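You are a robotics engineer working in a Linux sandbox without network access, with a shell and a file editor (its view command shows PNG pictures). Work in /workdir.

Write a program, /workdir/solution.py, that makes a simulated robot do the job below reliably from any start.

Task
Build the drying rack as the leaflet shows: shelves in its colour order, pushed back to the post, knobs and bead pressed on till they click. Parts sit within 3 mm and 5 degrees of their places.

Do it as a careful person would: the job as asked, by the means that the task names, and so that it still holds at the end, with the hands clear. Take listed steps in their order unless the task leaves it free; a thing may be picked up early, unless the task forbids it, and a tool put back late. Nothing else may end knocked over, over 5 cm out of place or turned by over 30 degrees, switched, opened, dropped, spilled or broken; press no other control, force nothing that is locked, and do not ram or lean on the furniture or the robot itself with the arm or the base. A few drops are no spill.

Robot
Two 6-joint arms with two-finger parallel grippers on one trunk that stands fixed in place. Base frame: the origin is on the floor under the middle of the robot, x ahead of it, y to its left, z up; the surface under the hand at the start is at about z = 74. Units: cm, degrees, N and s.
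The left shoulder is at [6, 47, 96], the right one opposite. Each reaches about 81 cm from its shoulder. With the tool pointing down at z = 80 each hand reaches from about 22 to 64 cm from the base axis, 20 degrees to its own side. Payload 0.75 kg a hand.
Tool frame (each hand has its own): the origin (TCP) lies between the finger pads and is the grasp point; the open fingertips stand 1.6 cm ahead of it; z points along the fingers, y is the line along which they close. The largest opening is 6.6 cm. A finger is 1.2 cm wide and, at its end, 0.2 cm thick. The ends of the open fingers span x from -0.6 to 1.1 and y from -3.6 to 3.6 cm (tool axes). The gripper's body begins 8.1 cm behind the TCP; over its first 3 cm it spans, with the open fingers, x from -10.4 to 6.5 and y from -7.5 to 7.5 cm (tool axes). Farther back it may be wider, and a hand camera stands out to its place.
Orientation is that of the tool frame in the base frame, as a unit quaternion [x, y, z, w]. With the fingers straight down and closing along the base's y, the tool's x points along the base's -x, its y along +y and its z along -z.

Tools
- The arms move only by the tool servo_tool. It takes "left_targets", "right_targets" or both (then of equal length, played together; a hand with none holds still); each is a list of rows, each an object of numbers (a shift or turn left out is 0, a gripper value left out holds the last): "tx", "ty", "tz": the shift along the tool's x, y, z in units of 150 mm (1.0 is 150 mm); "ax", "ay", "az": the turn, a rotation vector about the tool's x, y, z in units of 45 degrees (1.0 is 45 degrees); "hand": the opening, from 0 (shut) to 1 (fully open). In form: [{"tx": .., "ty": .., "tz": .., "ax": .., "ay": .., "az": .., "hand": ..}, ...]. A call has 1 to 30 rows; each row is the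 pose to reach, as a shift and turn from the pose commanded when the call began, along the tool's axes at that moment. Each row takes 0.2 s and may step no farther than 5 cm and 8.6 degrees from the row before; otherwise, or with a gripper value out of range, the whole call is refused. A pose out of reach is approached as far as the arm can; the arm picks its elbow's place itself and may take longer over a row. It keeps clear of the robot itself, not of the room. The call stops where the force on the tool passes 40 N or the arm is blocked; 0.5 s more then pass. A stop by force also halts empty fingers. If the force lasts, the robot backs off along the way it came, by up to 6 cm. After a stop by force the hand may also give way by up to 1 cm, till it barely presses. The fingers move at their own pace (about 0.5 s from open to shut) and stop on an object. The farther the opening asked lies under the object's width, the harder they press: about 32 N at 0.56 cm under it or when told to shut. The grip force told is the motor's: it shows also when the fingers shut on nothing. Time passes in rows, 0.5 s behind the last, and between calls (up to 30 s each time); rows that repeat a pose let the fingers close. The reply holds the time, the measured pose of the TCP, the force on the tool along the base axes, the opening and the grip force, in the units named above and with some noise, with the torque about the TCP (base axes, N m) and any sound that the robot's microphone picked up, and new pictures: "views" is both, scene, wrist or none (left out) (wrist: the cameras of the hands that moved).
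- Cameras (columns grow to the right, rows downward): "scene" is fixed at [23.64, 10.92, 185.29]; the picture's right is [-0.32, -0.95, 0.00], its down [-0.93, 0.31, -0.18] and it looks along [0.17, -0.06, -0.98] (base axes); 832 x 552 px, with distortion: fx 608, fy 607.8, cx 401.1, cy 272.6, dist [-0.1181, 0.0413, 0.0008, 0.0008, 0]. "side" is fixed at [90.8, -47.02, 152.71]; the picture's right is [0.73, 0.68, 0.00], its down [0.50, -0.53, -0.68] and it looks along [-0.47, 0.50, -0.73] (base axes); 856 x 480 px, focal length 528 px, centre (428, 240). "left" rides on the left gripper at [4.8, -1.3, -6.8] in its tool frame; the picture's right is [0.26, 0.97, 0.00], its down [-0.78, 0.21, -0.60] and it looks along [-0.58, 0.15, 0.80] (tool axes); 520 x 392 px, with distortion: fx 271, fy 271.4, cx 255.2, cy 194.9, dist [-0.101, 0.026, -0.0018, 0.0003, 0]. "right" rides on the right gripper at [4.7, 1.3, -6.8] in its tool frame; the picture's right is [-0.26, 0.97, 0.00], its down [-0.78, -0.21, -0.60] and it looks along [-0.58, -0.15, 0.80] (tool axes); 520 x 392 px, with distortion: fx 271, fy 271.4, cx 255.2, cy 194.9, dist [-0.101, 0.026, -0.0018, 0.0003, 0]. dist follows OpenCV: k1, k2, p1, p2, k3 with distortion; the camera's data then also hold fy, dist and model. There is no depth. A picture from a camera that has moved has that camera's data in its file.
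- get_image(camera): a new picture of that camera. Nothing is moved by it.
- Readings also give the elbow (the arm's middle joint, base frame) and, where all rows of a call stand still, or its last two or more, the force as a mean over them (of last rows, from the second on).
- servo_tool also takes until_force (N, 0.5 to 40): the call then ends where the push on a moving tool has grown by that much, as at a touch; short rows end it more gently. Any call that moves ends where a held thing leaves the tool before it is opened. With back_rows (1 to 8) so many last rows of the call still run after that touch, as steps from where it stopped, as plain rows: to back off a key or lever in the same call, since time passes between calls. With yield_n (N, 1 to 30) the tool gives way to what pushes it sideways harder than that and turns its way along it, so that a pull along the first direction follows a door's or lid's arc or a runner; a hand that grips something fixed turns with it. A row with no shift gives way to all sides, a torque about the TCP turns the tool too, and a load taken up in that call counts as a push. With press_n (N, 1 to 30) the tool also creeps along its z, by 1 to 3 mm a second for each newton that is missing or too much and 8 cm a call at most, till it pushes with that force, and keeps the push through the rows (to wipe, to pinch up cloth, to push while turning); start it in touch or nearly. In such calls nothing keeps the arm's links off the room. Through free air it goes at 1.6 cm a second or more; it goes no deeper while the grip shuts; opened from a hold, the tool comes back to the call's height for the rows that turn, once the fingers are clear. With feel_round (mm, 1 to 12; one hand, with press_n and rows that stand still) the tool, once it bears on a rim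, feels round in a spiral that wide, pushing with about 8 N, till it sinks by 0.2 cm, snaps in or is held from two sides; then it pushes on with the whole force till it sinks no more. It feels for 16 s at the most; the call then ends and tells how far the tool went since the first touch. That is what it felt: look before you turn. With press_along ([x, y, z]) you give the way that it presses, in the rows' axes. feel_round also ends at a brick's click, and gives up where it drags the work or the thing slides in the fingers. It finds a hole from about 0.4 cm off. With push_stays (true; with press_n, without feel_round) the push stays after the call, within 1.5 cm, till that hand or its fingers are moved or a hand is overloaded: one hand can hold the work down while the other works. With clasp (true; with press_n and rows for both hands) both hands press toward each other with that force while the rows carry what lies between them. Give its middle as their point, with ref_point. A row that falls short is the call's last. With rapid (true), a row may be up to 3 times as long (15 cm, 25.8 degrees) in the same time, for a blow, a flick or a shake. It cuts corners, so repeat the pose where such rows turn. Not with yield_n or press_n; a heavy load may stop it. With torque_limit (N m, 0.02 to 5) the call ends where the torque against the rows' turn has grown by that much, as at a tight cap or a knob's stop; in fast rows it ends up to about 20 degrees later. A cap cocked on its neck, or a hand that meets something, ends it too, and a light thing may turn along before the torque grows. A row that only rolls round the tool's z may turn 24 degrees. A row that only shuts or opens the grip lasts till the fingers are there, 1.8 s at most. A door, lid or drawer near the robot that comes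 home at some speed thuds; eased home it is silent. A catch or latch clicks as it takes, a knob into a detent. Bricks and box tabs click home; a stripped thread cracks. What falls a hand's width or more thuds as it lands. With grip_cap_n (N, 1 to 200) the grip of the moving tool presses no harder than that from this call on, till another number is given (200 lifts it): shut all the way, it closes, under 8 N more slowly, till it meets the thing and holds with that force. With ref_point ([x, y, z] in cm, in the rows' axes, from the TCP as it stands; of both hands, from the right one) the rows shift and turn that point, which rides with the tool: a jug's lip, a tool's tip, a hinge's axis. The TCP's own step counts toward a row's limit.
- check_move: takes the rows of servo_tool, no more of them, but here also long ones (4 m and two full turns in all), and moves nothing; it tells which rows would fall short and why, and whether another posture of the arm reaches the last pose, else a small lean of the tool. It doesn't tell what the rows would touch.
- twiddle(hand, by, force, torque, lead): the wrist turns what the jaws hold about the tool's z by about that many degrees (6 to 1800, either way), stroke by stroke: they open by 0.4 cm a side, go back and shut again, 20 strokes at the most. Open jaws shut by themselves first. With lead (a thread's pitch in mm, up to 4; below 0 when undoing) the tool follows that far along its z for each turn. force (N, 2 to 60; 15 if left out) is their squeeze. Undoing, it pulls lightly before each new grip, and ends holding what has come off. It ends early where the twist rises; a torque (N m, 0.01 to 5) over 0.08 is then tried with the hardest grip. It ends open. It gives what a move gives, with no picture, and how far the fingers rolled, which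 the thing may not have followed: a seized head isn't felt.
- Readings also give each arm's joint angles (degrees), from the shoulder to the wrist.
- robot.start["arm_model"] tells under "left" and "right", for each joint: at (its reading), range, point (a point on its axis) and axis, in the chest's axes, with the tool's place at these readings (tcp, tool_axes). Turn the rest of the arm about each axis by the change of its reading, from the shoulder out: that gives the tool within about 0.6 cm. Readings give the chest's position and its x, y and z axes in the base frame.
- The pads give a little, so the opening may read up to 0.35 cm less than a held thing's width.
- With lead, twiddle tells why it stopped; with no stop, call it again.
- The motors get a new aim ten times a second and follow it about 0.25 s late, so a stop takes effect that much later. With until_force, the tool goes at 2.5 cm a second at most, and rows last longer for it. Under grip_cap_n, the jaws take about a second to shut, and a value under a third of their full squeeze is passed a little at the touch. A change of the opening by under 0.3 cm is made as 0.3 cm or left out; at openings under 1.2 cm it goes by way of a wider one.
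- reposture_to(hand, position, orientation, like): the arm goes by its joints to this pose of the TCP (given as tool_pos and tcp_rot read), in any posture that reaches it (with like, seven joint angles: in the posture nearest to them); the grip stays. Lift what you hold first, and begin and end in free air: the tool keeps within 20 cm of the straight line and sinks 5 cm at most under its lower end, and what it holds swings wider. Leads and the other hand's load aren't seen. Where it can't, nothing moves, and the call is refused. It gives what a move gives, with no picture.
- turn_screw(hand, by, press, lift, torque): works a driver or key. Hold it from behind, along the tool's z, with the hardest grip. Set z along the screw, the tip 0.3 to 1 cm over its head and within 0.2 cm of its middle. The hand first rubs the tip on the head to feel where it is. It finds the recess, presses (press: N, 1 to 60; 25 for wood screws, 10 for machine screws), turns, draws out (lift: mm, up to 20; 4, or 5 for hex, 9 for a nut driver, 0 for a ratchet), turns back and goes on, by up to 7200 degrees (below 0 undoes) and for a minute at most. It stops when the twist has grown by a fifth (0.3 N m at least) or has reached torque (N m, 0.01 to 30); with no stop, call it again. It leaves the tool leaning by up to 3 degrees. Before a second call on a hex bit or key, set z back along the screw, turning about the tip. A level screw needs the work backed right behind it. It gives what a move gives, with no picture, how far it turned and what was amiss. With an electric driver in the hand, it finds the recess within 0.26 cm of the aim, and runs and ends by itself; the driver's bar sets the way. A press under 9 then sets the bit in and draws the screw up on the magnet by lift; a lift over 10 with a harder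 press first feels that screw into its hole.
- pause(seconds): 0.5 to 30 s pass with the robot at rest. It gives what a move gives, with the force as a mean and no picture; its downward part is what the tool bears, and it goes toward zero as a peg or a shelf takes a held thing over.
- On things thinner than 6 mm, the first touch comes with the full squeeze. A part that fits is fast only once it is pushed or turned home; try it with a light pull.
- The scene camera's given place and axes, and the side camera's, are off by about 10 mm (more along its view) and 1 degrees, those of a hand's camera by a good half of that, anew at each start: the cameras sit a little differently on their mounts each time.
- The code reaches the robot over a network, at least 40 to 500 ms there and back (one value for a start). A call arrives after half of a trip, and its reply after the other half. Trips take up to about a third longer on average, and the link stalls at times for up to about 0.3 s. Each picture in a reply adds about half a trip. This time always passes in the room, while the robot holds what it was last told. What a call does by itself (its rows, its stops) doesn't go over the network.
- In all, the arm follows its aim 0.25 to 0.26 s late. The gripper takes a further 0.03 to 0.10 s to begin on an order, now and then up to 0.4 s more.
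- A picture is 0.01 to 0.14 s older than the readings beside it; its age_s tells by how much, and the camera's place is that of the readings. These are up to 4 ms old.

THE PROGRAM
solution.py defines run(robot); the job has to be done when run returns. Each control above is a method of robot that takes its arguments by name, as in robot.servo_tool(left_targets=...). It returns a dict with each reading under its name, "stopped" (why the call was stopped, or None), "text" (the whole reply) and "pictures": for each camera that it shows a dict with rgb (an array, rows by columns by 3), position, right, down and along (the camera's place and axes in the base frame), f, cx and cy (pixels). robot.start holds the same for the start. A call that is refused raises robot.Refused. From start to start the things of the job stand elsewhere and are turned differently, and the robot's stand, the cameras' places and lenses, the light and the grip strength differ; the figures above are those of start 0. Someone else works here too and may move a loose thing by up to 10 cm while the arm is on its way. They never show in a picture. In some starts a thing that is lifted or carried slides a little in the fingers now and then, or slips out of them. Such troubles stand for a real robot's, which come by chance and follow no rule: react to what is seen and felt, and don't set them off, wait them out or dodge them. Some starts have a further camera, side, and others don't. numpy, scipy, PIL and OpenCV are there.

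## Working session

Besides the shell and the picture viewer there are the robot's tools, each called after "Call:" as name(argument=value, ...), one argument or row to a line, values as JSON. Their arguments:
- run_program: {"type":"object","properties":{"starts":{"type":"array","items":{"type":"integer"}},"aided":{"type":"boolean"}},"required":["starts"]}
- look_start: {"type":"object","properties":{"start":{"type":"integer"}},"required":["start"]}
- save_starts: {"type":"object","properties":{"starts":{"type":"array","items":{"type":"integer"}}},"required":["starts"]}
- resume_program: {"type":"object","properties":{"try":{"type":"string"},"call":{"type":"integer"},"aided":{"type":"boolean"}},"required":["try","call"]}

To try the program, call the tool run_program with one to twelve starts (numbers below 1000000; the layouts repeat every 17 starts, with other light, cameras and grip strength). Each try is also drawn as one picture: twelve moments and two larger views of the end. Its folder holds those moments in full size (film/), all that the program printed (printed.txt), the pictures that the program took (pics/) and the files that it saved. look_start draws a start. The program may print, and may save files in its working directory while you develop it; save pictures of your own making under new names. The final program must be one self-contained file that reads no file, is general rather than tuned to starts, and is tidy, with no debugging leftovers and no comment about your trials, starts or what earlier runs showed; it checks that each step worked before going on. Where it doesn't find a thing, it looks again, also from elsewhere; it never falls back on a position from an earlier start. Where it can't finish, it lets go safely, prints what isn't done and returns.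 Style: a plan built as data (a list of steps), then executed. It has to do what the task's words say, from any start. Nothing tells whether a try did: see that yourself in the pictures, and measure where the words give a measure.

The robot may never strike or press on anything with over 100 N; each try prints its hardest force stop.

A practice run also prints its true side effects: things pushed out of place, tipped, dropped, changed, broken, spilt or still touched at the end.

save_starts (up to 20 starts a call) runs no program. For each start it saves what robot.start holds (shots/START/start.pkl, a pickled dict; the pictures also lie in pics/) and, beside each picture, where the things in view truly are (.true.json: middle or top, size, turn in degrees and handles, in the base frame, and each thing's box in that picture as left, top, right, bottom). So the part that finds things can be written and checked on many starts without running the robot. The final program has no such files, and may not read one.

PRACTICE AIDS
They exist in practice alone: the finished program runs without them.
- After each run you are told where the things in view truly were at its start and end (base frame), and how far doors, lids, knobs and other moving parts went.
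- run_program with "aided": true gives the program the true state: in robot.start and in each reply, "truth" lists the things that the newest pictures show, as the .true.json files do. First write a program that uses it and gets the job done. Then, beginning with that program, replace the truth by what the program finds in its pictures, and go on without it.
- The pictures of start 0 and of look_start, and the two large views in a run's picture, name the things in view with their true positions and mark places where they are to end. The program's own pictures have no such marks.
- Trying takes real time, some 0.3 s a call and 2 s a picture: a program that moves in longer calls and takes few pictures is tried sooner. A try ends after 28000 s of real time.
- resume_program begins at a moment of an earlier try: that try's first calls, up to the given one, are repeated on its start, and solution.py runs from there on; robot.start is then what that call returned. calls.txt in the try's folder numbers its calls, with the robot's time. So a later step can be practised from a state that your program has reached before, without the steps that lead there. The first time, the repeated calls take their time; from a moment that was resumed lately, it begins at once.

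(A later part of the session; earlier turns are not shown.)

```bash
cd /workdir && cat solution.py && wc -l src/*.py && cat dev/devrun.py && cat dev/fake.py && cat dev/fk.sh && cat dev/t13.py && cat dev/x5.py dev/y2.py
```

```text
import sys; sys.path.insert(0,'/workdir/dev')
from x20 import run
     9 src/_head.py
   180 src/a_geom.py
   220 src/b_shape.py
    57 src/c_hand.py
   241 src/d_view.py
   177 src/e_parts.py
   155 src/f_belief.py
   125 src/g_space.py
   211 src/h_arms.py
   123 src/i_eyes.py
   153 src/j_find.py
   409 src/k_hands.py
   223 src/l_seek.py
   640 src/m_rack.py
   113 src/n_job.py
  3036 total
"""Development harness: tracing, truth start, checkpoints."""
import lib
from lib import *
import traceback
class Counted:
    def __init__(s,robot,n=0): s.robot=robot; s.n=n; s.start=robot.start; s.Refused=robot.Refused; s.last=robot.start; s.truth={}
    def __getattr__(s,k):
        f=getattr(s.robot,k)
        def g(**kw):
            r=f(**kw); s.n+=1
            if 'time' in r: s.last=r
            extra={a:b for a,b in r.items() if not a.startswith(('left_','right_','chest','time','text','pictures','truth','stopped','taken','stops so','left joints','right joints'))}
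            if extra or r['stopped']: log('   !',k,r['stopped'],extra)
            CALLS.append((s.n,k,kw,{a:b for a,b in r.items() if a not in('pictures','text')}))
            return r
        return g
CALLS=[]; G={}
def log(*a):
    R=G.get('robot'); line=('%4d %6.1f '%(R.n,R.last['time']) if R else '')+' '.join(str(x) for x in a).replace('array','')
    G['file'].write(line+'\n'); G['file'].flush()
U=np.array([1,1,1,57.3,57.3,57.3])
def trace(kind,*a):
    if kind=='see':
        cam,name,view,m,prior,sur=a
        log('  see',cam,name,'sup %.2f n %d far %.0f sur %.0f'%(m.support,len(m.points),norm(m.points.mean(0)),sur),offset(prior,m.pose)*U)
        if G.get('view') is not view: G['view']=view; G['im']=cv2.resize(view.rgb[...,::-1],None,fx=2,fy=2,interpolation=cv2.INTER_CUBIC)
        for u,v in (view.project(m.points)+0.5)*2-0.5: cv2.circle(G['im'],(int(round(u)),int(round(v))),1,(0,255,0) if m.support>=lib.SURE else (255,0,255),-1)
        os.makedirs('ov',exist_ok=True); cv2.imwrite('ov/%03d_%s.jpg'%(G['robot'].n,cam),G['im'])
    elif kind=='nose':
        b,h=a; seat=b.seats[h.name]; P=b.belief.pose('nose','mouth')@inv(h.put); sh=b.short(h); S=seat.before(sh)
        log('  nose %5.2f'%sh,apply(P,seat.nose)-apply(S,seat.nose),offset(S,P)[3:]/DEG,b.arms.reply[h.hand+'_contact_force'],'lean %.2f'%(b.way(h.name)@(b.belief.pose(seat.parent)-b.belief.pose('base')@b.in_rack(seat.parent))[:3,3]),'sd',np.sqrt(np.diag((lambda L:L@b.belief.doubt('nose','mouth')@L.T)(lever(apply(P,seat.nose)-(P@h.put)[:3,3])))[:3]))
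    elif kind=='press':
        b,sunk,N,goals=a
        log('  press',N,'sunk %.2f'%sunk,*[(hand,offset(goals[hand],b.arms.tool(hand))*U,b.arms.reply[hand+'_contact_force']) for hand in goals])
    elif kind=='spot':
        cam,name,sc,T=a; t=G.get('truth',{}).get(name)
        log('  spot',cam,name,sc,'' if T is None else T[:3,3],'' if t is None or T is None else 'err %s %.0f'%(T[:3,3]-t[:3,3],gap(T,t)[1]/DEG))
    elif kind=='hole':
        view,name,T,ratio=a; u,v=view.project(T[:3,3]).astype(int); im=np.pad(view.rgb,((40,40),(40,40),(0,0)))[v:v+80,u:u+80,::-1]
        log('  hole',name,'%.2f slant %.2f'%(ratio,unit(inv(T)[:3,3])[2])); os.makedirs('ov',exist_ok=True); cv2.imwrite('ov/hole_%03d_%03d.png'%(G['robot'].n,ratio*100),im)
    elif kind=='trouble': log('TROUBLE',a[0])
    elif kind=='seat': log('  seat',a[0],a[1]*U)
    else: log(' ',kind,*a)
lib.trace=trace
def start_truth(layout):
    th={}
    for f in glob.glob(f'/workdir/shots/{layout}/pics/*.true.json'):
        for t in json.load(open(f))['things']: th[t['name'],tuple(t['centre'])]=t
    return list(th.values())
def which_layout(start):
    b=[t for t in start['truth'] if t['name']=='rack base'][0]['centre']
    return min(range(17),key=lambda s:norm(np.array([t for t in start_truth(s) if t['name']=='rack base'][0]['centre'])-b))
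def colour_of(layout,t):
    st=pickle.load(open(f'/workdir/shots/{layout}/start.pkl','rb')); best=None
    for cam in('scene','side'):
        p=st['pictures'][cam]; v=View(p)
        for tt in json.load(open(f'/workdir/shots/{layout}/pics/000_{cam}.true.json'))['things']:
            if tt['name']==t['name'] and tt['centre']==t['centre'] and 'box' in tt:
                x0,y0,x1,y1=tt['box']; px=v.rgb[max(y0,0):y1,max(x0,0):x1].reshape(-1,3).astype(float); r,g,b=px.T; s=px.sum(1)+30
                sc={'blue':((b-r)/s>0.2)&(b>g*1.2)&(g>r),'green':((g-r)/s>0.15)&(g>b*1.2),'yellow':((g-b)/s>0.24)&(r>g),'red':((r-g)/s>0.3)}
                for c,m in sc.items():
                    if (c in('blue','yellow'))==(t['centre'][1]>np.mean([u['centre'][1] for u in start_truth(layout) if u['name']=='side panel'])) and len(m) and (best is None or m.mean()>best[0]): best=(m.mean(),c)
    return best[1] if best else '?'
def true_poses(layout):
    out={}; T=start_truth(layout); pans=sorted([t for t in T if t['name']=='side panel'],key=lambda t:-t['centre'][1])
    for t,nm,sg in zip(pans,('left','right'),(1,-1)):
        yaw=(t['yaw']-(0 if sg>0 else 180))*DEG; P=flat(*t['centre'][:2],74.6+TENON,yaw)@shift(-0.4*sg,0,0); out[nm+' panel']=P
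        out[nm+' board']=moved(P@shift(12.5*sg,-10,0),EZ*(74-P[2,3]))
    for t in T:
        n=t['name']; c=np.array(t['centre']); yaw=t.get('yaw',0)*DEG
        if n=='rack base': out['base']=flat(c[0],c[1],76,yaw)
        if n=='stop post': out['post']=flat(c[0],c[1],74.6,0)
        if n=='yoke': out['yoke']=flat(c[0],c[1],76.03,yaw)
        if n=='handle rod': out['rod']=frame(c,out['left board'][:3,0],EZ)@shift(z=-6.42)
        if n=='end bead': out['bead']=frame(c,out['right board'][:3,0],EZ)
        if n=='slatted shelf': out[colour_of(layout,t)+' shelf']=flat(c[0],c[1],c[2]-0.89,yaw)@shift(0,2.28,0)
        if n=='shelf knob': out[colour_of(layout,t)+' knob']=flat(*c,0)@turn(EX,(t['tilt'] if t['tilt']>60 else 0)*DEG)
    for kind in(' shelf',' knob'):
        if '?'+kind in out: out[[c+kind for c in COLOURS if c+kind not in out][0]]=out.pop('?'+kind)
    return out
def init_from_truth(b,layout):
    for n,T in true_poses(layout).items():
        b.belief.put(n,T,spread((0.15,0.15,0.05),(0.3,0.3,1.0)) if 'shelf' not in n and 'knob' not in n else spread(0.2,(3,3,1)))
def save(b,step):
    R=G['robot']; b.arms.robot=b.eyes.robot=None; rep=b.arms.reply; b.arms.reply=None
    pickle.dump(b,open('ck_%03d_%s.pkl'%(R.n,step.replace(' ','_')),'wb')); b.arms.robot=b.eyes.robot=R; b.arms.reply=rep
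def begin(robot,n=0):
    G['file']=open('log.txt','w'); G['robot']=Counted(robot,n); return G['robot']
def load(robot,path):
    n=int(os.path.basename(path)[3:6]); R=begin(robot,n); b=pickle.load(open(path,'rb')); b.arms.robot=b.eyes.robot=R; b.belief.__dict__.setdefault("seen_from",{}); b.eyes.__dict__.setdefault("details",{}); b.eyes.__dict__.setdefault("slack",{}); b.__dict__.setdefault('clicked',set()); b.arms.__dict__.setdefault('clicks',0); b.fixed=[FURNITURE]; b.__dict__.setdefault('clutter',Boxes.of()); b.__dict__.setdefault('decoys',[]); b.__dict__.setdefault('overhead',['scene']); b.arms.read(R.start); return b
def finish():
    pickle.dump(CALLS,open('calls.pkl','wb'))
SHORT={'look over the table':'survey','read the leaflet':'leaflet','set the base straight':'base','press the bead on':'bead','check the rack':'check','take the hands away':'end'}
for i,c in enumerate(COLOURS): SHORT['slide shelf %d in'%(i+1)]=c+' shelf'; SHORT['press knob %d on'%(i+1)]=c+' knob'
def short(step): return SHORT.get(step.text,step.text.replace('fit the ',''))
def steps(b,plan):
    try:
        for step in plan:
            save(b,short(step)); log('STEP',short(step))
            if b.perform(step): log('GIVE UP'); b.give_up(); print('failed',step.text); break
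    except Exception as e:
        log(traceback.format_exc()); print('crashed',step.text,repr(e))
    finish()
def find_ck(start):
    """The newest checkpoint that was saved at the moment this resumed try begins."""
    best=None
    for f in sorted(glob.glob('/workdir/runs/*/ck_*.pkl')):
        d=os.path.dirname(f); n=int(os.path.basename(f)[3:6])
        if not os.path.exists(d+'/log.txt'): continue
        if d not in G: G[d]={int(l[:4]):float(l[5:12]) for l in open(d+'/log.txt') if l[:4].strip().isdigit() and ' STEP ' in l}
        if abs(G[d].get(n,-9)-start['time'])<3.0:
            b=pickle.load(open(f,'rb'))
            e=sum(norm(b.belief.joints[h]-joints_of(start,h)) for h in SIDE)+abs(G[d][n]-start['time'])*0.001
            if best is None or e<=best[0]+1e-9: best=e,f
    return best[1]
def resume(robot):
    f=find_ck(robot.start); b=load(robot,f); log('from',f); b.__class__=Worker
    for k,v in dict(site=None,unexamined=set(),lost=set(),failed=[],engaged=None,latest=None).items(): b.__dict__.setdefault(k,v)
    b.seats=dict(SEATS)
    for i,c in enumerate(COLOURS): b.seats[c+' shelf']=shelf_seat(i); b.seats[c+' knob']=knob_seat(c)
    for c in COLOURS:
        n=c+' shelf'
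        if b.belief.parent.get(n,1) is None: T=b.belief.pose(n); b.belief.loosen(n,spread((0,0,0.5),0)); b.belief.assume(None,n,flat(*T[:2,3],b.ground(T[:3,3]),yaw_of(T)),spread((50,50,0.08),(1,1,500)))
    for n in b.seats:
        if b.placed(n) and n.split()[-1] in LOOSE: b.eyes.slack[n]=LOOSE[n.split()[-1]]
    return b,os.path.basename(f)[7:-4].replace('_',' ')
def guess_layout(start):
    p=np.array(start['pictures']['scene']['position'])
    for f in glob.glob('/workdir/shots/*/start.pkl'):
        if norm(np.array(pickle.load(open(f,'rb'))['pictures']['scene']['position'])-p)<0.05: return int(f.split('/')[-2])%17
_resume=resume
def resume(robot):
    b,s=_resume(robot)
    for n in BOARDS:
        if n not in b.eyes.slack:
            b.eyes.slack[n]=spread((0.5, 0.5, 0.03), (0.1, 0.1, 2)); T=b.belief.pose(n); b.belief.assume(None,n,flat(*T[:2,3],TABLE,yaw_of(T)),FLAT)
    return b,s
"""A kinematic stand-in for the robot, to try the planning."""
import devrun
from devrun import *
class Fake:
    class Refused(Exception): pass
    def __init__(s,layout):
        s.start=pickle.load(open(f'/workdir/shots/{layout}/start.pkl','rb')); s.t=0; s.b=None
        s.q={h:inverse(h,tool_of(s.start,h),joints_of(s.start,h)) for h in SIDE}; s.cmd={h:forward(h,s.q[h]) for h in SIDE}; s.w={h:6.6 for h in SIDE}; s.width=None
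    def reply(s):
        r={'time':s.t,'stopped':None,'pictures':{}}
        for h in SIDE:
            T=forward(h,s.q[h]); a=s.q[h]/DEG; g=-SIDE[h]
            r.update({h+'_tool_pos':T[:3,3],h+'_tcp_rot':Rotation.from_matrix(T[:3,:3]).as_quat(),h+'_joint angles':[g*a[0],a[1],0,a[2],g*a[3],a[4],g*a[5]],h+'_grip_width':s.w[h],h+'_gripper_force':0,h+'_contact_force':[0,0,0]})
        return r
    def servo_tool(s,rapid=False,**kw):
        for h in SIDE:
            rows=kw.get(h+'_targets')
            if not rows: continue
            assert len(rows)<=30; C=s.cmd[h]; last=C
            for r in rows:
                T=C@pose(np.array([r.get(k,0) for k in('tx','ty','tz')])*15,rot(np.array([r.get(k,0) for k in('ax','ay','az')])*45*DEG))
                cm,an=gap(last,T); assert cm<(15 if rapid else 5) and an<(25.8 if rapid else 8.6)*DEG,(cm,an/DEG); last=T
                qc=inverse(h,T,s.q[h])
                if qc is None: log('FAKE out of reach',h); continue
                s.q[h]=np.clip(s.q[h],qc-PLAY,qc+PLAY)
                if 'hand' in r: s.w[h]=r['hand']*6.6 if r['hand']>0 else s.width
            s.cmd[h]=last; n=len(rows)
        s.t+=0.2*n+0.75; return s.reply()
    def get_image(s,camera): s.t+=0.4; return s.reply()
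def make(layout):
    F=Fake(layout); R=begin(F); lib.find_mount=lambda h,s:(CAMERA_MOUNT[h],1)
    b=Worker(R); init_from_truth(b,layout); b.fixed=[FURNITURE]; b.examine=lambda n:None; b.read_leaflet=lambda:COLOURS; b.take_order()
    def look(cam,*names): R.get_image(camera=cam); return set(names)
    b.eyes.look=look; take=b.pinch
    def t(hold): F.width=hold.grip.width; return take(hold)
    b.pinch=t; devrun.save=lambda *a:None
    return b
cd /workdir/dev; S=${1:-t13}; sed 's#/tmp/fk#/tmp/fk2#g' $S.py > /workdir/dev/_b.py; python $S.py 0 1 2 3 4 5 6 7 8 > /tmp/a.txt 2>&1 & python _b.py 9 10 11 12 13 14 15 16 > /tmp/b.txt 2>&1; wait; cat /tmp/a.txt /tmp/b.txt | sed "s/'//g; s/ shelf//g; s/ panel//g; s/left/L/g; s/right/R/g"
from fake import *
import re
os.makedirs('/tmp/fk',exist_ok=True); os.chdir('/tmp/fk')
for layout in map(int,sys.argv[1:]):
    t0=time.time(); b=make(layout)
    if 'red knob' not in b.belief.local: b.belief.put('red knob',flat(30,-55,74.9,0),spread(.1,1))
    for i,c in enumerate(COLOURS): b.seats[c+' shelf']=shelf_seat(i); b.seats[c+' knob']=knob_seat(c)
    def press(name,points,most,course=None):
        if name in b.holds: b.along(b.holds[name],[0.2,0])
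        if most==30 or name not in ('bead','red knob','blue knob'): b.arms.clicks+=1
    b.press=press
    steps(b,PLAN[2:]); L=open('log.txt').read().split('\n')
    N=[l[l.index('note')+5:] for l in L if 'note' in l]
    B=b.belief.pose('base')
    print(layout,'%.0fs'%(time.time()-t0),'site %.0f %.0f %.0f'%(*B[:2,3],yaw_of(B)/DEG+90),[n[5:] for n in N if n.startswith('site cost')],[re.sub(r' grip \d+| stops 2|choice |cost ','',n) for n in N if n.startswith('choice') and (float(n.split('cost ')[1].split()[0])>2 or 'stops 2' not in n)],[l[12:] for l in L if 'TROUBLE' in l or 'Error' in l][:2],[l for l in L if 'FAKE' in l][:1],flush=True)
from devrun import *
def run(robot):
    R=begin(robot); steps(Worker(R),PLAN)
from devrun import *
def run(robot):
    b,step=resume(robot); steps(b,PLAN[[short(s) for s in PLAN].index(step):])
```

```bash
cd /workdir && cat src/n_job.py src/m_rack.py
```

```text
# ------------------------------------------------------------------- the job

ATTEMPTS = 10


class Worker(Builder):
    """Carries out steps, and after a trouble gets to where the step can be tried again."""

    def perform(self, step):
        """Try a step until it is done; the last trouble is returned if it cannot be."""
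        trouble, self.latest = None, None
        for attempt in range(ATTEMPTS):
            try:
                if trouble:
                    self.recover(trouble, attempt)
                step.action(self, *step.arguments)
                return None
            except Trouble as new:
                trouble = new
                print("%s: %s" % (step.text, trouble))
                trace("trouble", trouble)
        return trouble

    def recover(self, trouble, attempt):
        """Free the hands, and find again what has fallen or been moved. Every third time, start with a new hold."""
        if isinstance(trouble, Missing):
            self.lost.add(trouble.name)
        elif self.latest and attempt > 1:
            self.failed.append(self.latest)
        if attempt > 2:
            self.clutter = Boxes.of()
        for hand in self.free_hands(np.zeros(3)):
            self.venture(self.retreat, hand)
        for hold in list(self.holds.values()):
            self.rescue(hold, hold.name not in SOCKETS and (attempt % 3 == 0 or bool(self.lost - {"base"})))
        if self.lost:
            self.lost.update(self.review())
        for name in sorted(self.lost, key=lambda name: (name not in BOARDS, name != "base")):
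            self.find(name)
            self.lost.remove(name)

    def retreat(self, hand):
        """Draw an empty hand back from whatever it is close to."""
        if self.space(hand, self.arms.opening[hand]).room([self.arms.posture(hand)])[0] < 1.0:
            self.arms.grip(hand, self.arms.opening[hand] + 0.6)
            self.arms.line(hand, backed(self.arms.tool(hand), HOVER * 0.75), 1.0, free=False)
        self.arms.grip(hand, OPEN)

    def rescue(self, hold, put_down):
        """See what has become of a held thing, draw it out of its seat, and put it down if that is wanted."""
        name, hand, belief = hold.name, hold.hand, self.belief
        if name in self.clicked:
            return self.leave(hold, [hand], True)
        gone = self.arms.grip(hand, 0) < min(0.5, hold.grip.width - 0.4)
        if gone or name == "base":
            inside = self.engaged and self.short(hold) < self.seats[name].gates[0].short
            self.engaged = None
            self.let_go(hold, self.seats[name].parent if inside else None)
            self.arms.grip(hand, OPEN)
            self.lost.add(name)
            return
        if self.engaged:
            self.engaged = None
            self.draw_out(hold)
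        belief.loosen(name, self.eyes.in_fingers(name, SLIPPED * 2))
        if not self.eyes.look(hand, name) or put_down:
            self.put_aside(hold)

    @staticmethod
    def venture(action, *arguments):
        """Do something that can be done without."""
        try:
            action(*arguments)
        except Trouble as trouble:
            print("while getting clear: %s" % trouble)

    def give_up(self):
        """Let go safely, and take the hands away."""
        for hold in list(self.holds.values()):
            self.venture(self.rescue, hold, True)
        for hand in self.free_hands(np.zeros(3)):
            self.venture(self.retreat, hand)
            self.venture(self.rest, hand, ASIDE)


@dataclass
class Step:
    text: str
    action: object
    arguments: tuple = ()


PLAN = [
    Step("look over the table", Worker.survey),
    Step("read the leaflet", Worker.take_order),
    Step("set the base straight", Worker.square_base),
    *[Step("fit the " + name, Worker.fit, (name,)) for name in ("left panel", "right panel", "post", "yoke", "rod")],
    Step("press the bead on", Worker.fit_bead),
    *[step for level in range(len(RAILS)) for step in (Step("slide shelf %d in" % (level + 1), Worker.fit_shelf, (level,)),
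                                                       Step("press knob %d on" % (level + 1), Worker.fit_knob, (level,)))],
    Step("check the rack", Worker.check),
    Step("take the hands away", Worker.stand_aside),
]


def run(robot):
    worker = Worker(robot)
    for number, step in enumerate(PLAN):
        if worker.perform(step):
            worker.give_up()
            print("Not done: " + "; ".join(left.text for left in PLAN[number:]))
            return
    print("The rack is built.")
# ---------------------------------------------------------- building the rack

SWAY = 0.6
SAG = 0.08
STROKE = 1.1 * np.array([1, 1, 0.75, 0.55, 0.35, 0.16, 0])
PECK_RADII = (0.1, 0.17, 0.27, 0.12, 0.38)
WIGGLE = [(r * math.cos(a), r * math.sin(a)) for r, a in zip(np.r_[np.linspace(0.08, 0.26, 14), 0.13, 0], np.arange(16) * 0.95)]
LOOSE = {"yoke": spread((0.7, 0.05, 0.5), (0.7, 1.5, 0.7)), "rod": spread((1.2, 0.1, 0.2), (0.7, 3, 0.7)),
         "shelf": spread((0.08, 1.0, 0.15), (3, 0.7, 0.7))}
NUDGED = {"base": spread((0.03, 0.03, 0.005), (0.03, 0.03, 0.15)), "yoke": spread((0.2, 0.02, 0.02), 0.1),
          "rod": spread((0.1, 0.02, 0.02), 0.1), "shelf": spread((0.03, 0.1, 0.03), (0.5, 0.1, 0.3))}


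@dataclass
class Gate:
    """An opening that a part's nose has to find, so far short of the seat, and where it is checked on its way on.

    The opening is made of the edges within reach of a point of the parent. A firm rim does not give way.
    """
    short: float
    stops: tuple
    middle: tuple
    reach: tuple
    firm: bool = False


@dataclass
class Seat:
    """Where a part belongs: its pose on its parent, and the way along which its nose goes in.

    The other hand's camera looks at the sights, along the sight way. If the part ends short,
    it is pushed at its tail. What slides is held up, with its nose down.
    """
    parent: str
    pose: np.ndarray
    way: np.ndarray
    nose: tuple
    tail: tuple
    gates: list
    sights: list
    sight_way: tuple
    standoff: float = 3.0
    slides: bool = False

    def before(self, short):
        """The part's pose on its parent so far short of the seat."""
        T = moved(self.pose, -self.way * short)
        if self.slides and short > 0:
            nose = shift(*self.nose)
            T = moved(T, EZ * min(0.55, short * 0.5)) @ nose @ turn(EX, -min(6.0, short) * DEG) @ inv(nose)
        return T

    def shorts(self):
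        first = self.gates[0].short
        return [0, first / 3, first / 1.5, first, first + self.standoff]


def panel_seat(side):
    x = side * SLOT_X
    return Seat("base", shift(x, SLOT_Y, 0), -EZ, (0, 0, -TENON), (0, 0, EAR_TOP),
                [Gate(TENON, (TENON - 0.5, -0.1), (x, SLOT_Y, 0), (0.8, 3.4, 0.1), True)],
                [(x, -3.8, 0), (x, 2.2, 0), (x, -6.3, 3), (x, 4.7, 3), (x, -6.3, 9), (0, -7.6, 0)], (side * 0.7, 0.7, -0.6))


def shelf_seat(level):
    z = RAILS[level]
    return Seat("base", shift(0, POST_Y - POST[0] - SHELF_HALF, z), EY, (0, SHELF_HALF, 0), (0, TONGUE_END, 0.2),
                [Gate(11.4, (10.2, 7.5, 4, 1, -0.03), (0, -6.3, z + 1), (7, 1.5, 3))],
                [(x, y, z + 1.6) for y in (-6.6, -10) for x in (-5, 5)], (0, 0.6, -0.8), 1.6, True)


def knob_seat(colour):
    peg = PEG_TOP - SHELF_HIGH
    return Seat(colour + " shelf", shift(0, PEG_Y, SHELF_HIGH + KNOB[1]), -EZ, (0, 0, -KNOB[1]), (0, 0, KNOB[1]),
                [Gate(peg, (peg - 0.45,), (0, PEG_Y, 1), (2, 2, 2))],
                [(0, PEG_Y, PEG_TOP + 0.1), (-1.7, PEG_Y, 1), (1.7, PEG_Y, 1), (-4, -SHELF_HALF, 1), (4, -SHELF_HALF, 1)],
                (0, 0.5, -0.4), 2.2)


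ROD_HIGH = EAR_HOLE - PANEL_TOP - PLATE
EARS = np.array([(x, y, EAR_TOP) for y in (-1.7, 1.7) for x in (-SLOT_X, SLOT_X)])
SEATS = {
    "left panel": panel_seat(-1),
    "right panel": panel_seat(1),
    "post": Seat("base", shift(0, POST_Y, -POST_DEPTH), -EZ, (0, 0, 0), (0, 0, POST[1]),
                 [Gate(POST_DEPTH, (POST_DEPTH - 0.45, 0.1), (0, POST_Y, 0), (1, 1, 0.1), True)],
                 [(0, POST_Y, 0), (0, POST_Y, 3), (0, POST_Y, 7)], (0, 0.7, -0.7)),
    "yoke": Seat("base", shift(0, SLOT_Y, PANEL_TOP + PLATE), -EZ, (0, 0, -PLATE), (0, 0, PLATE),
                 [Gate(EAR_TOP - PANEL_TOP, (4.3, 3.2, 0), (0, SLOT_Y, EAR_TOP), (8, 2, 3.5))],
                 [*EARS + [0, SLOT_Y, -1.5], *[(x, -3.4, EAR_TOP + 1.2) for x in (-8, 0, 8)]], (0.3, 1, -0.35)),
    "rod": Seat("yoke", frame((-SLOT_X - PLATE, 0, ROD_HIGH), EX, EZ), EX, (0, 0, ROD_LENGTH), (0, 0, -ROD_HEAD),
                [Gate(ROD_LENGTH, (14.1, 13.0, 8.5, 4.2), (-SLOT_X, 0, ROD_HIGH), (1, 2, 2)),
                 Gate(ROD_LENGTH - 2 * SLOT_X, (1.9, 0.95, 0.1), (SLOT_X, 0, ROD_HIGH), (1, 2, 2))],
                [*[(x, -0.5, ROD_HIGH) for x in (-8.6, -10, -13, 0, 4)], *EARS - EZ * PANEL_TOP, (-8, -2.6, 0), (8, -2.6, 0)],
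                (0.3, 0.9, -0.3), 2.5),
    "bead": Seat("rod", shift(z=ROD_LENGTH - ROD_TIP + BEAD[1]), -EZ, (0, 0, -BEAD[1]), (0, 0, BEAD[1]),
                 [Gate(ROD_TIP, (ROD_TIP - 0.45,), (0, 0, ROD_LENGTH), (0.6, 0.6, 1.6))],
                 [(0, 0, ROD_LENGTH + z) for z in (0.3, 1.5, -3)], (0.1, 0.9, -0.3), 2.5),
}
BETWEEN_HANDS = Boxes.of((-5, 5, -12, 12, EAR_TOP + 2, 45))


class Builder(Seeker):
    """The steps of the leaflet."""

    def __init__(self, robot):
        super().__init__(robot)
        self.seats, self.colours, self.clicked = dict(SEATS), (), set()
        self.site, self.engaged, self.misses = None, None, {name: [] for name in KINDS}

    def take_order(self):
        """Give each shelf the seat that the leaflet shows it in."""
        self.colours = self.read_leaflet()
        for level, colour in enumerate(self.colours):
            self.seats[colour + " shelf"], self.seats[colour + " knob"] = shelf_seat(level), knob_seat(colour)

    # The base

    def base_room(self, places):
        """How clear the base is of everything else on the table at each (x, y, yaw)."""
        others = [self.boxes(n) for n in self.things() if n != "base" and not self.belief.holder(n)]
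        return KINDS["base"].boxes.at([self.base_at(p) for p in places]).room(Boxes.join(others))

    @staticmethod
    def base_at(place):
        return flat(place[0], place[1], TABLE + BASE[2], place[2])

    def in_rack(self, name, short=0.0):
        """The pose that a part is to have on the base."""
        return np.eye(4) if name == "base" else self.in_rack(self.seats[name].parent) @ self.seats[name].before(short)

    def effort(self, base, limit):
        """How hard it is to build the rack on a base at this pose, reckoned up to a limit."""
        total = 0.0
        for name in ("post", "yoke", "right panel", "left panel", "rod", *[colour + " shelf" for colour in self.colours]):
            order = list(self.seats)
            done = ["base"] + order[:order.index(name)]
            rack = [KINDS[other].boxes.at(base @ self.in_rack(other)) for other in done]
            path = [base @ self.in_rack(name, d) for d in self.seats[name].shorts()[::2]]
            putting = self.options(name, path, more=rack, without=done)
            taking = self.options(name, lifted(self.belief.pose(name)), more=rack, without=done) if putting else {}
            ways = [taking[key][0] + putting[key][0] for key in taking if key in putting]
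            if taking and name != "post" and "panel" not in name:
                ways.append(AWKWARD + sum(min(cost for cost, _ in found.values()) for found in (taking, putting)))
            total += min(ways, default=AWKWARD * (4 if putting else 8))
            if total > limit:
                break
        return total

    def best_site(self):
        """Where the rack is best built, with its front toward the robot."""
        places = np.array([(x, y, FACING + a * DEG) for x in np.arange(42, 55, 1.5) for y in np.arange(-18, 18.1, 1.5)
                           for a in range(-32, 33, 8)])
        places = places[self.base_room(places) > 1.0]
        if not len(places):
            raise Trouble("there is no room for the base")
        x, y, yaw = places.T
        costs = ((x - 44) / 5) ** 2 + ((y - 1) / 8) ** 2 + ((yaw - FACING) / (25 * DEG)) ** 2
        best = (np.inf, None)
        for index in np.argsort(costs)[:150]:
            if costs[index] < best[0]:
                best = min(best, (costs[index] + self.effort(self.base_at(places[index]), best[0] - costs[index]), index))
        trace("note", "site cost %.1f" % best[0])
        return places[best[1]]

    def base_path(self, site):
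        """Poses along which the base can slide and turn to the site."""
        T = self.belief.pose("base")
        start = np.r_[T[:2, 3], site[2] + wrap(yaw_of(T) - site[2])]
        middle = np.mean([self.belief.pose(hand + " board")[1, 3] for hand in SIDE])
        nodes = [start, site] + [np.array([x, middle + dy, yaw]) for x in np.arange(39, 55, 3.0)
                                 for dy in (-1.5, 0, 1.5) for yaw in (start[2], site[2])]
        least = min(0.7, self.base_room([start])[0] - 0.1)

        def length(a, b):
            return norm((a - b) * [1, 1, 9]) + 0.5 + max(0, a[0] + b[0] - 88) * abs(a[2] - b[2])

        def between(a, b):
            count = int(norm((a - b) * [1, 1, 14]) / 1.2) + 1
            return [a + (b - a) * (k + 1) / count for k in range(count)]

        for need in (max(least, 0.7), least, least - 0.5):
            path = shortest_path([[length(a, b) for a in nodes] for b in nodes],
                                 lambda i, j: self.base_room(between(nodes[i], nodes[j])).min() >= need)
            if path:
                return [self.base_at(p) for i, j in zip(path, path[1:]) for p in between(nodes[i], nodes[j])]
        raise Trouble("there is no room to turn the base")

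    def square_base(self, within=0.9):
        """Slide the base, by one of its slots, to where the rack is to stand."""
        if self.site is None or self.base_room([self.site])[0] < 0:
            self.site = self.best_site()
        trace("note", "site %s" % self.site)
        for _ in range(7):
            now = self.belief.pose("base")
            cm, angle = gap(now, self.base_at(self.site))
            if cm < within and angle < 4.4 * DEG * within:
                return
            path, best, within = self.base_path(self.site), None, 0.9
            for hand in self.free_hands(now[:3, 3]):
                space = self.space(hand, 3.0, without=["base"], alone=True)
                for grip in KINDS["base"].grips:
                    tools = np.array([now] + path) @ grip.tool
                    postures, good = line_postures(hand, np.stack([backed(tools, HOVER), tools], 1).reshape(-1, 4, 4))
                    good = np.logical_and.accumulate(good & (space.room(postures) > 0))
                    count = good.sum() // 2 - 1
                    if count > 0:
                        worth = 10 * count / len(path) - grip.cost - 0.3 * strain(postures[good]).max()
< truncated lines 322-471 >
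...nd name != "yoke" and "shelf" not in name)]
        self.belief.loosen(name, self.eyes.in_fingers(name, spread((0.015, 0.005, 0.015), (0.1, 0.3, 0.1))))
        looks = [self.eyes.verdicts(camera, *marks, name, *details) for camera in cameras]
        trace("nose", self, hold)
        if not any(look[name] for look in looks):
            raise Trouble("the %s cannot be seen in the fingers" % name)
        gone = [mark for mark in marks if {look[mark] for look in looks} - {None} == {False}]
        if more and marks[-1] in gone:
            raise Missing(gone[0])

    def along(self, hold, shorts, aside=(0, 0), free=False):
        """Take the part through points of its way in."""
        poses, way = [self.tool_for(hold, d, aside) for d in shorts], self.way(hold.name)
        point = self.nose(hold) if self.is_level(hold.name) else None
        path = self.arms.readings(hold.hand, poses, point, None if self.seats[hold.name].slides else way)
        self.arms.run(hold.hand, path, free=free)

    def wiggle(self, hold, aside, turned):
        """Move the nose about where it is held up, pressing lightly."""
        way, nose, middle = self.way(hold.name), self.nose(hold), self.tool_for(hold, self.short(hold), aside)
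        poses = moved(middle, np.array(WIGGLE) @ about(2, turned)[:2, :2] @ self.across(hold.name).T)
        path = self.arms.readings(hold.hand, poses, nose, way)
        self.arms.run(hold.hand, path + self.arms.strained(hold.hand, path[0], nose, way * 1.6), free=False)

    def aim(self, hold, gate, aside, cameras):
        """Draw the nose back and bring it to the brink of an opening, until it is seen to stand before it."""
        brink = gate.short + (0.6 if self.is_level(hold.name) else 1.0)
        for _ in range(3):
            self.along(hold, np.r_[np.arange(self.short(hold), brink + STROKE[0], 0.7)[1:], brink + STROKE], aside, free=True)
            self.sight(hold, cameras)
            miss = self.arms.miss(hold.hand, self.tool_for(hold, self.short(hold), aside), self.nose(hold))
            if norm(miss) < 0.25 and self.short(hold) > gate.short + 0.1:
                break

    def advance(self, hold, gate, short, aside, cameras):
        """Take the part on along its way in; False if something holds it up."""
        for attempt, over in enumerate((0, 0.15, 0.4, 0.7)):
            before = self.short(hold)
            inside = before < gate.short - 0.35
            self.along(hold, np.linspace(before, short - over * inside, 6 if before - short < 1.5 else 9)[1:], aside)
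            trace("nose", self, hold)
            if self.short(hold) < short + 0.25 or self.is_level(hold.name):
                self.sight(hold, cameras)
            if self.short(hold) < short + 0.25:
                return True
            if attempt or abs(self.short(hold) - gate.short) < 0.2 or self.sway(hold.name) > 0.4:
                self.wiggle(hold, aside, 2.4 * attempt)
                trace("note", "wiggled")
                self.sight(hold, cameras)
                if self.short(hold) < short + 0.25:
                    return True
                if self.short(hold) > gate.short - (0.35 if attempt else 0.1) or self.sway(hold.name) > 0.6:
                    return False
        return self.short(hold) < short + 0.6

    def feel_rim(self, hold, gate, camera):
        """A nose that is held up by a rim tells how high the rim is, which a camera cannot tell from how far it is."""
        belief, seat = self.belief, self.seats[hold.name]
        error = self.short(hold) - gate.short
        if 0.08 < abs(error) < 0.45:
            sight = unit(belief.pose(camera + " camera", seat.parent)[:3, 3] - gate.middle)
            belief.loosen("mouth", np.pad(np.outer(sight, sight) + 0.3 * np.outer(seat.way, seat.way), (0, 3)) * error ** 2)
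            row = seat.way @ lever(belief.pose(hold.hand, "mouth")[:3, :3] @ self.nose(hold)
                                   + (belief.pose(hold.hand, "mouth") - belief.pose("nose", "mouth"))[:3, 3])[:3]
            belief.learn("mouth", "nose", np.outer(row, row) / 0.06 ** 2, row * error / 0.06 ** 2)
            trace("note", "rim %.2f -> %.2f" % (error, self.short(hold) - gate.short))

    def insert(self, hold, cameras):
        """Take the part in by sight; where its nose meets a rim, it is drawn back and tried a little aside."""
        for number, gate in enumerate(self.seats[hold.name].gates):
            if number:
                self.focus(hold, gate)
                self.sight(hold, cameras, details=["mouth"])
            misses = self.misses[hold.name]
            for aside in pecks(PECK_RADII[len(misses) % len(PECK_RADII)]) + (0, SAG * self.is_level(hold.name)):
                trace("note", "peck %s %.1f %s mouth %s" % (hold.name, gate.short, aside, self.belief.local["mouth"][:3, 3]))
                self.aim(hold, gate, aside, cameras)
                if all(self.advance(hold, gate, short, aside, cameras) for short in gate.stops):
                    break
                if gate.firm:
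                    self.feel_rim(hold, gate, cameras[-1])
            else:
                misses.append(self.belief.pose(cameras[-1] + " camera")[:3, 3])
                raise Trouble("the %s does not go in" % hold.name)
        if self.sway(hold.name) > 0.2:
            self.along(hold, self.short(hold) + np.linspace(0, min(self.sway(hold.name) + 0.2, 1.0), 6)[1:])
            self.sight(hold, cameras)

    def leave(self, hold, cameras, pressed=False):
        """Let go of a part in its seat, and see how it sits. Under a pressed part the seat has given way, and comes back."""
        name, seat, belief, self.engaged = hold.name, self.seats[hold.name], self.belief, None
        belief.local[name] = belief.pose(seat.parent, hold.hand) @ seat.before(0.15) if pressed else belief.local[name] @ inv(hold.put)
        self.eyes.slack[name] = LOOSE.get(name.split()[-1], spread(0.05 + 0.7 * np.abs(seat.way), 1.5))
        self.let_go(hold, seat.parent)
        belief.loosen(name, spread(0.15, 0.5))
        belief.assume(seat.parent, name, seat.pose, self.eyes.slack[name] + spread(5 * np.abs(seat.way), 0))
        self.inspect(name, cameras)

    def inspect(self, name, cameras, enough=all):
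        """See how a part sits in its seat. Of a small one it is the click that tells."""
        seat = self.seats[name]
        marks = self.marks(name)
        self.belief.loosen(name, spread(0.03 + 0.3 * np.abs(seat.way), 0.5))
        seen = [name in self.eyes.look(camera, *marks, name) for camera in cameras]
        trace("seat", name, offset(seat.pose, self.belief.local[name]))
        if not enough(seen) and not is_small(name):
            raise Missing(name)

    def guesses(self, camera, view, name):
        """A part that was left in its seat may also be anywhere along its way in."""
        found = super().guesses(camera, view, name)
        if self.placed(name) and not is_small(name):
            way, droop = self.way(name), np.cross(EZ, self.way(name)) * 6 * DEG
            for short in np.arange(0, self.seats[name].gates[0].short, 1.0):
                found += [(0.5, nudge(self.seated(name), np.r_[-way * short, droop * k]))
                          for k in ((-1, 0, 1) if self.is_level(name) else (0,))]
        return found

    def find(self, name):
        """Look for a thing; a part that is still on its way in stays with its parent."""
        placed = self.placed(name)
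        super().find(name)
        if placed:
            seat, d = self.seats[name], offset(self.seated(name), self.belief.pose(name))
            if norm(np.cross(self.way(name), d[:3])) < 2 and norm(d[3:]) < 15 * DEG:
                self.belief.attach(name, seat.parent)
                if not self.stuck(name):
                    self.belief.assume(seat.parent, name, seat.pose, spread(0.1 + 50 * np.abs(seat.way), 1.5))

    def lack(self, name):
        """How far a part that has been let go is short of its seat."""
        seat = self.seats[name]
        return float(seat.way @ (seat.pose - self.belief.local[name])[:3, 3])

    def push_home(self, name, left=0.0):
        """Push a part on with the fingertips until it is no more than a little short of its seat."""
        seat = self.seats[name]
        for extra in (0, 0.2, 0.5, 0.9):
            if self.lack(name) < 0.15 + left:
                return
            for hold in list(self.holds.values()):
                self.put_aside(hold)
            depth = self.lack(name) - left
            hand, _ = self.touch(name, seat.tail, self.way(name), depth=depth + extra)
            self.draw_back(hand, self.way(name))
            self.belief.local[name] = moved(self.belief.local[name], seat.way * depth)
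            self.inspect(name, [hand])
        if self.lack(name) > 0.28:
            raise Trouble("the %s does not go home" % name)

    def placed(self, name):
        return name in self.seats and self.belief.parent.get(name) == self.seats[name].parent

    def stuck(self, name):
        """Whether a part that has been let go is too far out to be pushed home."""
        gates = self.seats[name].gates
        return self.lack(name) > (gates[0].short - 0.4 if len(gates) == 1 else gates[-1].short - 1.2)

    def fit(self, name):
        """Take a part and put it into its seat."""
        if not any(map(self.placed, self.seats)):
            self.square_base(2.5)
        if not self.placed(name) or self.stuck(name):
            hold = self.fetch(name)
            cameras = self.bring(hold)
            self.insert(hold, cameras)
            self.leave(hold, cameras)
        self.push_home(name, 0.1)

    # Parts that click on

    def press(self, name, points, most, course=None):
        """Press a part on harder and harder until there is a click.

        Of the points that ride with the tools, the first presses and goes along the course; a second one holds against it.
        """
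        arms, way, first = self.arms, self.way(name), next(iter(points))
        course = way if course is None else course
        goals = {hand: arms.tool(hand) for hand in points}
        trims = {hand: np.zeros(6) for hand in points}
        aims = {hand: self.belief.joints[hand] for hand in points}
        start, clicks, sunk = goals[first], arms.clicks, 0.0
        for newtons in np.arange(2, most + 1, 2):
            paths = {}
            goals[first] = moved(start, course * sunk / (course @ way))
            for hand, point in points.items():
                trims[hand] += 0.6 * offset(arms.tool(hand), goals[hand])
                aim = arms.readings(hand, [nudge(goals[hand], trims[hand])], point)[0]
                aim = aim + arms.strained(hand, aim, point, way * newtons * (1 if hand == first else -1))
                paths[hand], aims[hand] = list(np.linspace(aims[hand], aim, 4)[1:]), aim
            reply = arms.play(paths, free=False)
            sunk = -way @ arms.miss(first, start, points[first])
            trace("press", self, sunk, newtons, goals)
            if arms.clicks > clicks or sunk > (2.6 if len(points) == 1 else 1.4) or any(
                    norm(reply[hand + "_contact_force"]) > 35 for hand in points):
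                break
        arms.play({hand: list(np.linspace(aims[hand], self.belief.joints[hand], 7)[1:]) for hand in points}, free=False)

    def clicks_home(self, name, action):
        """Do something to a part that is not yet fast, and note whether it has clicked."""
        clicks = self.arms.clicks
        try:
            if name not in self.clicked:
                action()
        finally:
            if self.arms.clicks > clicks:
                self.clicked.add(name)

    def fit_bead(self):
        """Press the bead onto the rod, whose head the left hand holds against it."""
        apart, way = [BETWEEN_HANDS.at(self.belief.pose("base"))], self.way("bead")

        def put_on():
            hold = None if self.placed("bead") else self.fetch("bead", ["right"], apart)
            if hold:
                self.aim(hold, self.seats["bead"].gates[0], (0, 0), self.bring(hold))
            depth = self.lack("rod") - 0.15
            points = dict([self.touch("rod", self.seats["rod"].tail, -way, ["left"], apart, depth)])
            self.belief.local["rod"] = moved(self.belief.local["rod"], self.seats["rod"].way * max(depth, 0))
            clicks = self.arms.clicks
            if hold:
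                self.insert(hold, ["right"])
                self.press("bead", {"right": self.nose(hold), **points}, 4)
                self.leave(hold, ["right"])
            if self.arms.clicks == clicks:
                self.press("bead", dict([self.touch("bead", self.seats["bead"].tail, way, ["right"], apart), *points.items()]), 30)
                self.draw_back("right", way)
            self.draw_back("left", -way)
            self.inspect("rod", ["left"])

        self.fit("rod")
        self.clicks_home("bead", put_on)
        if "bead" not in self.clicked:
            raise Trouble("the bead has not clicked")
        self.push_home("rod")

    def fit_shelf(self, level):
        self.fit(self.colours[level] + " shelf")

    def fit_knob(self, level):
        """Press a knob onto its shelf, which tips forward under it and is pushed back to the post afterwards."""
        name, shelf = self.colours[level] + " knob", self.colours[level] + " shelf"

        def put_on():
            hold = self.fetch(name)
            cameras = self.bring(hold)
            self.insert(hold, cameras)
            self.press(name, {hold.hand: self.nose(hold)}, 14)
            self.leave(hold, cameras, True)
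            self.inspect(shelf, cameras)

        def press_top():
            way = self.way(name)
            hand, tip = self.touch(name, self.seats[name].tail, way)
            self.press(name, {hand: tip}, 30, way - 0.45 * self.way(shelf))
            self.draw_back(hand, way)
            self.inspect(shelf, [hand])

        self.fit(shelf)
        if not self.placed(name):
            self.clicks_home(name, put_on)
        self.clicks_home(name, press_top)
        self.push_home(shelf)
        if name not in self.clicked:
            raise Trouble("the %s has not clicked" % name)

    # The finished rack

    def check(self):
        """Look the rack over, and push home what has shifted."""
        sliding = ["rod"] + [colour + " shelf" for colour in self.colours]
        base, cameras = self.belief.pose("base"), []
        for hand, side in SIDE.items():
            sights = [(-side * x, y, z) for x, y, z in ((1.7, -11, 2), (1.7, -11, 12), (7.5, -1, 18), (5, -6, 6))]
            if self.watch(hand, apply(base, sights), 22, base[:3, :3] @ (side, 0.7, -0.5)):
                self.eyes.look(hand, *self.marks("rod", "base"))
                cameras.append(hand)
        if not cameras:
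            raise Trouble("no camera can see the rack")
        for name in sliding:
            self.inspect(name, cameras, any)
        for name in sliding:
            self.push_home(name)
```

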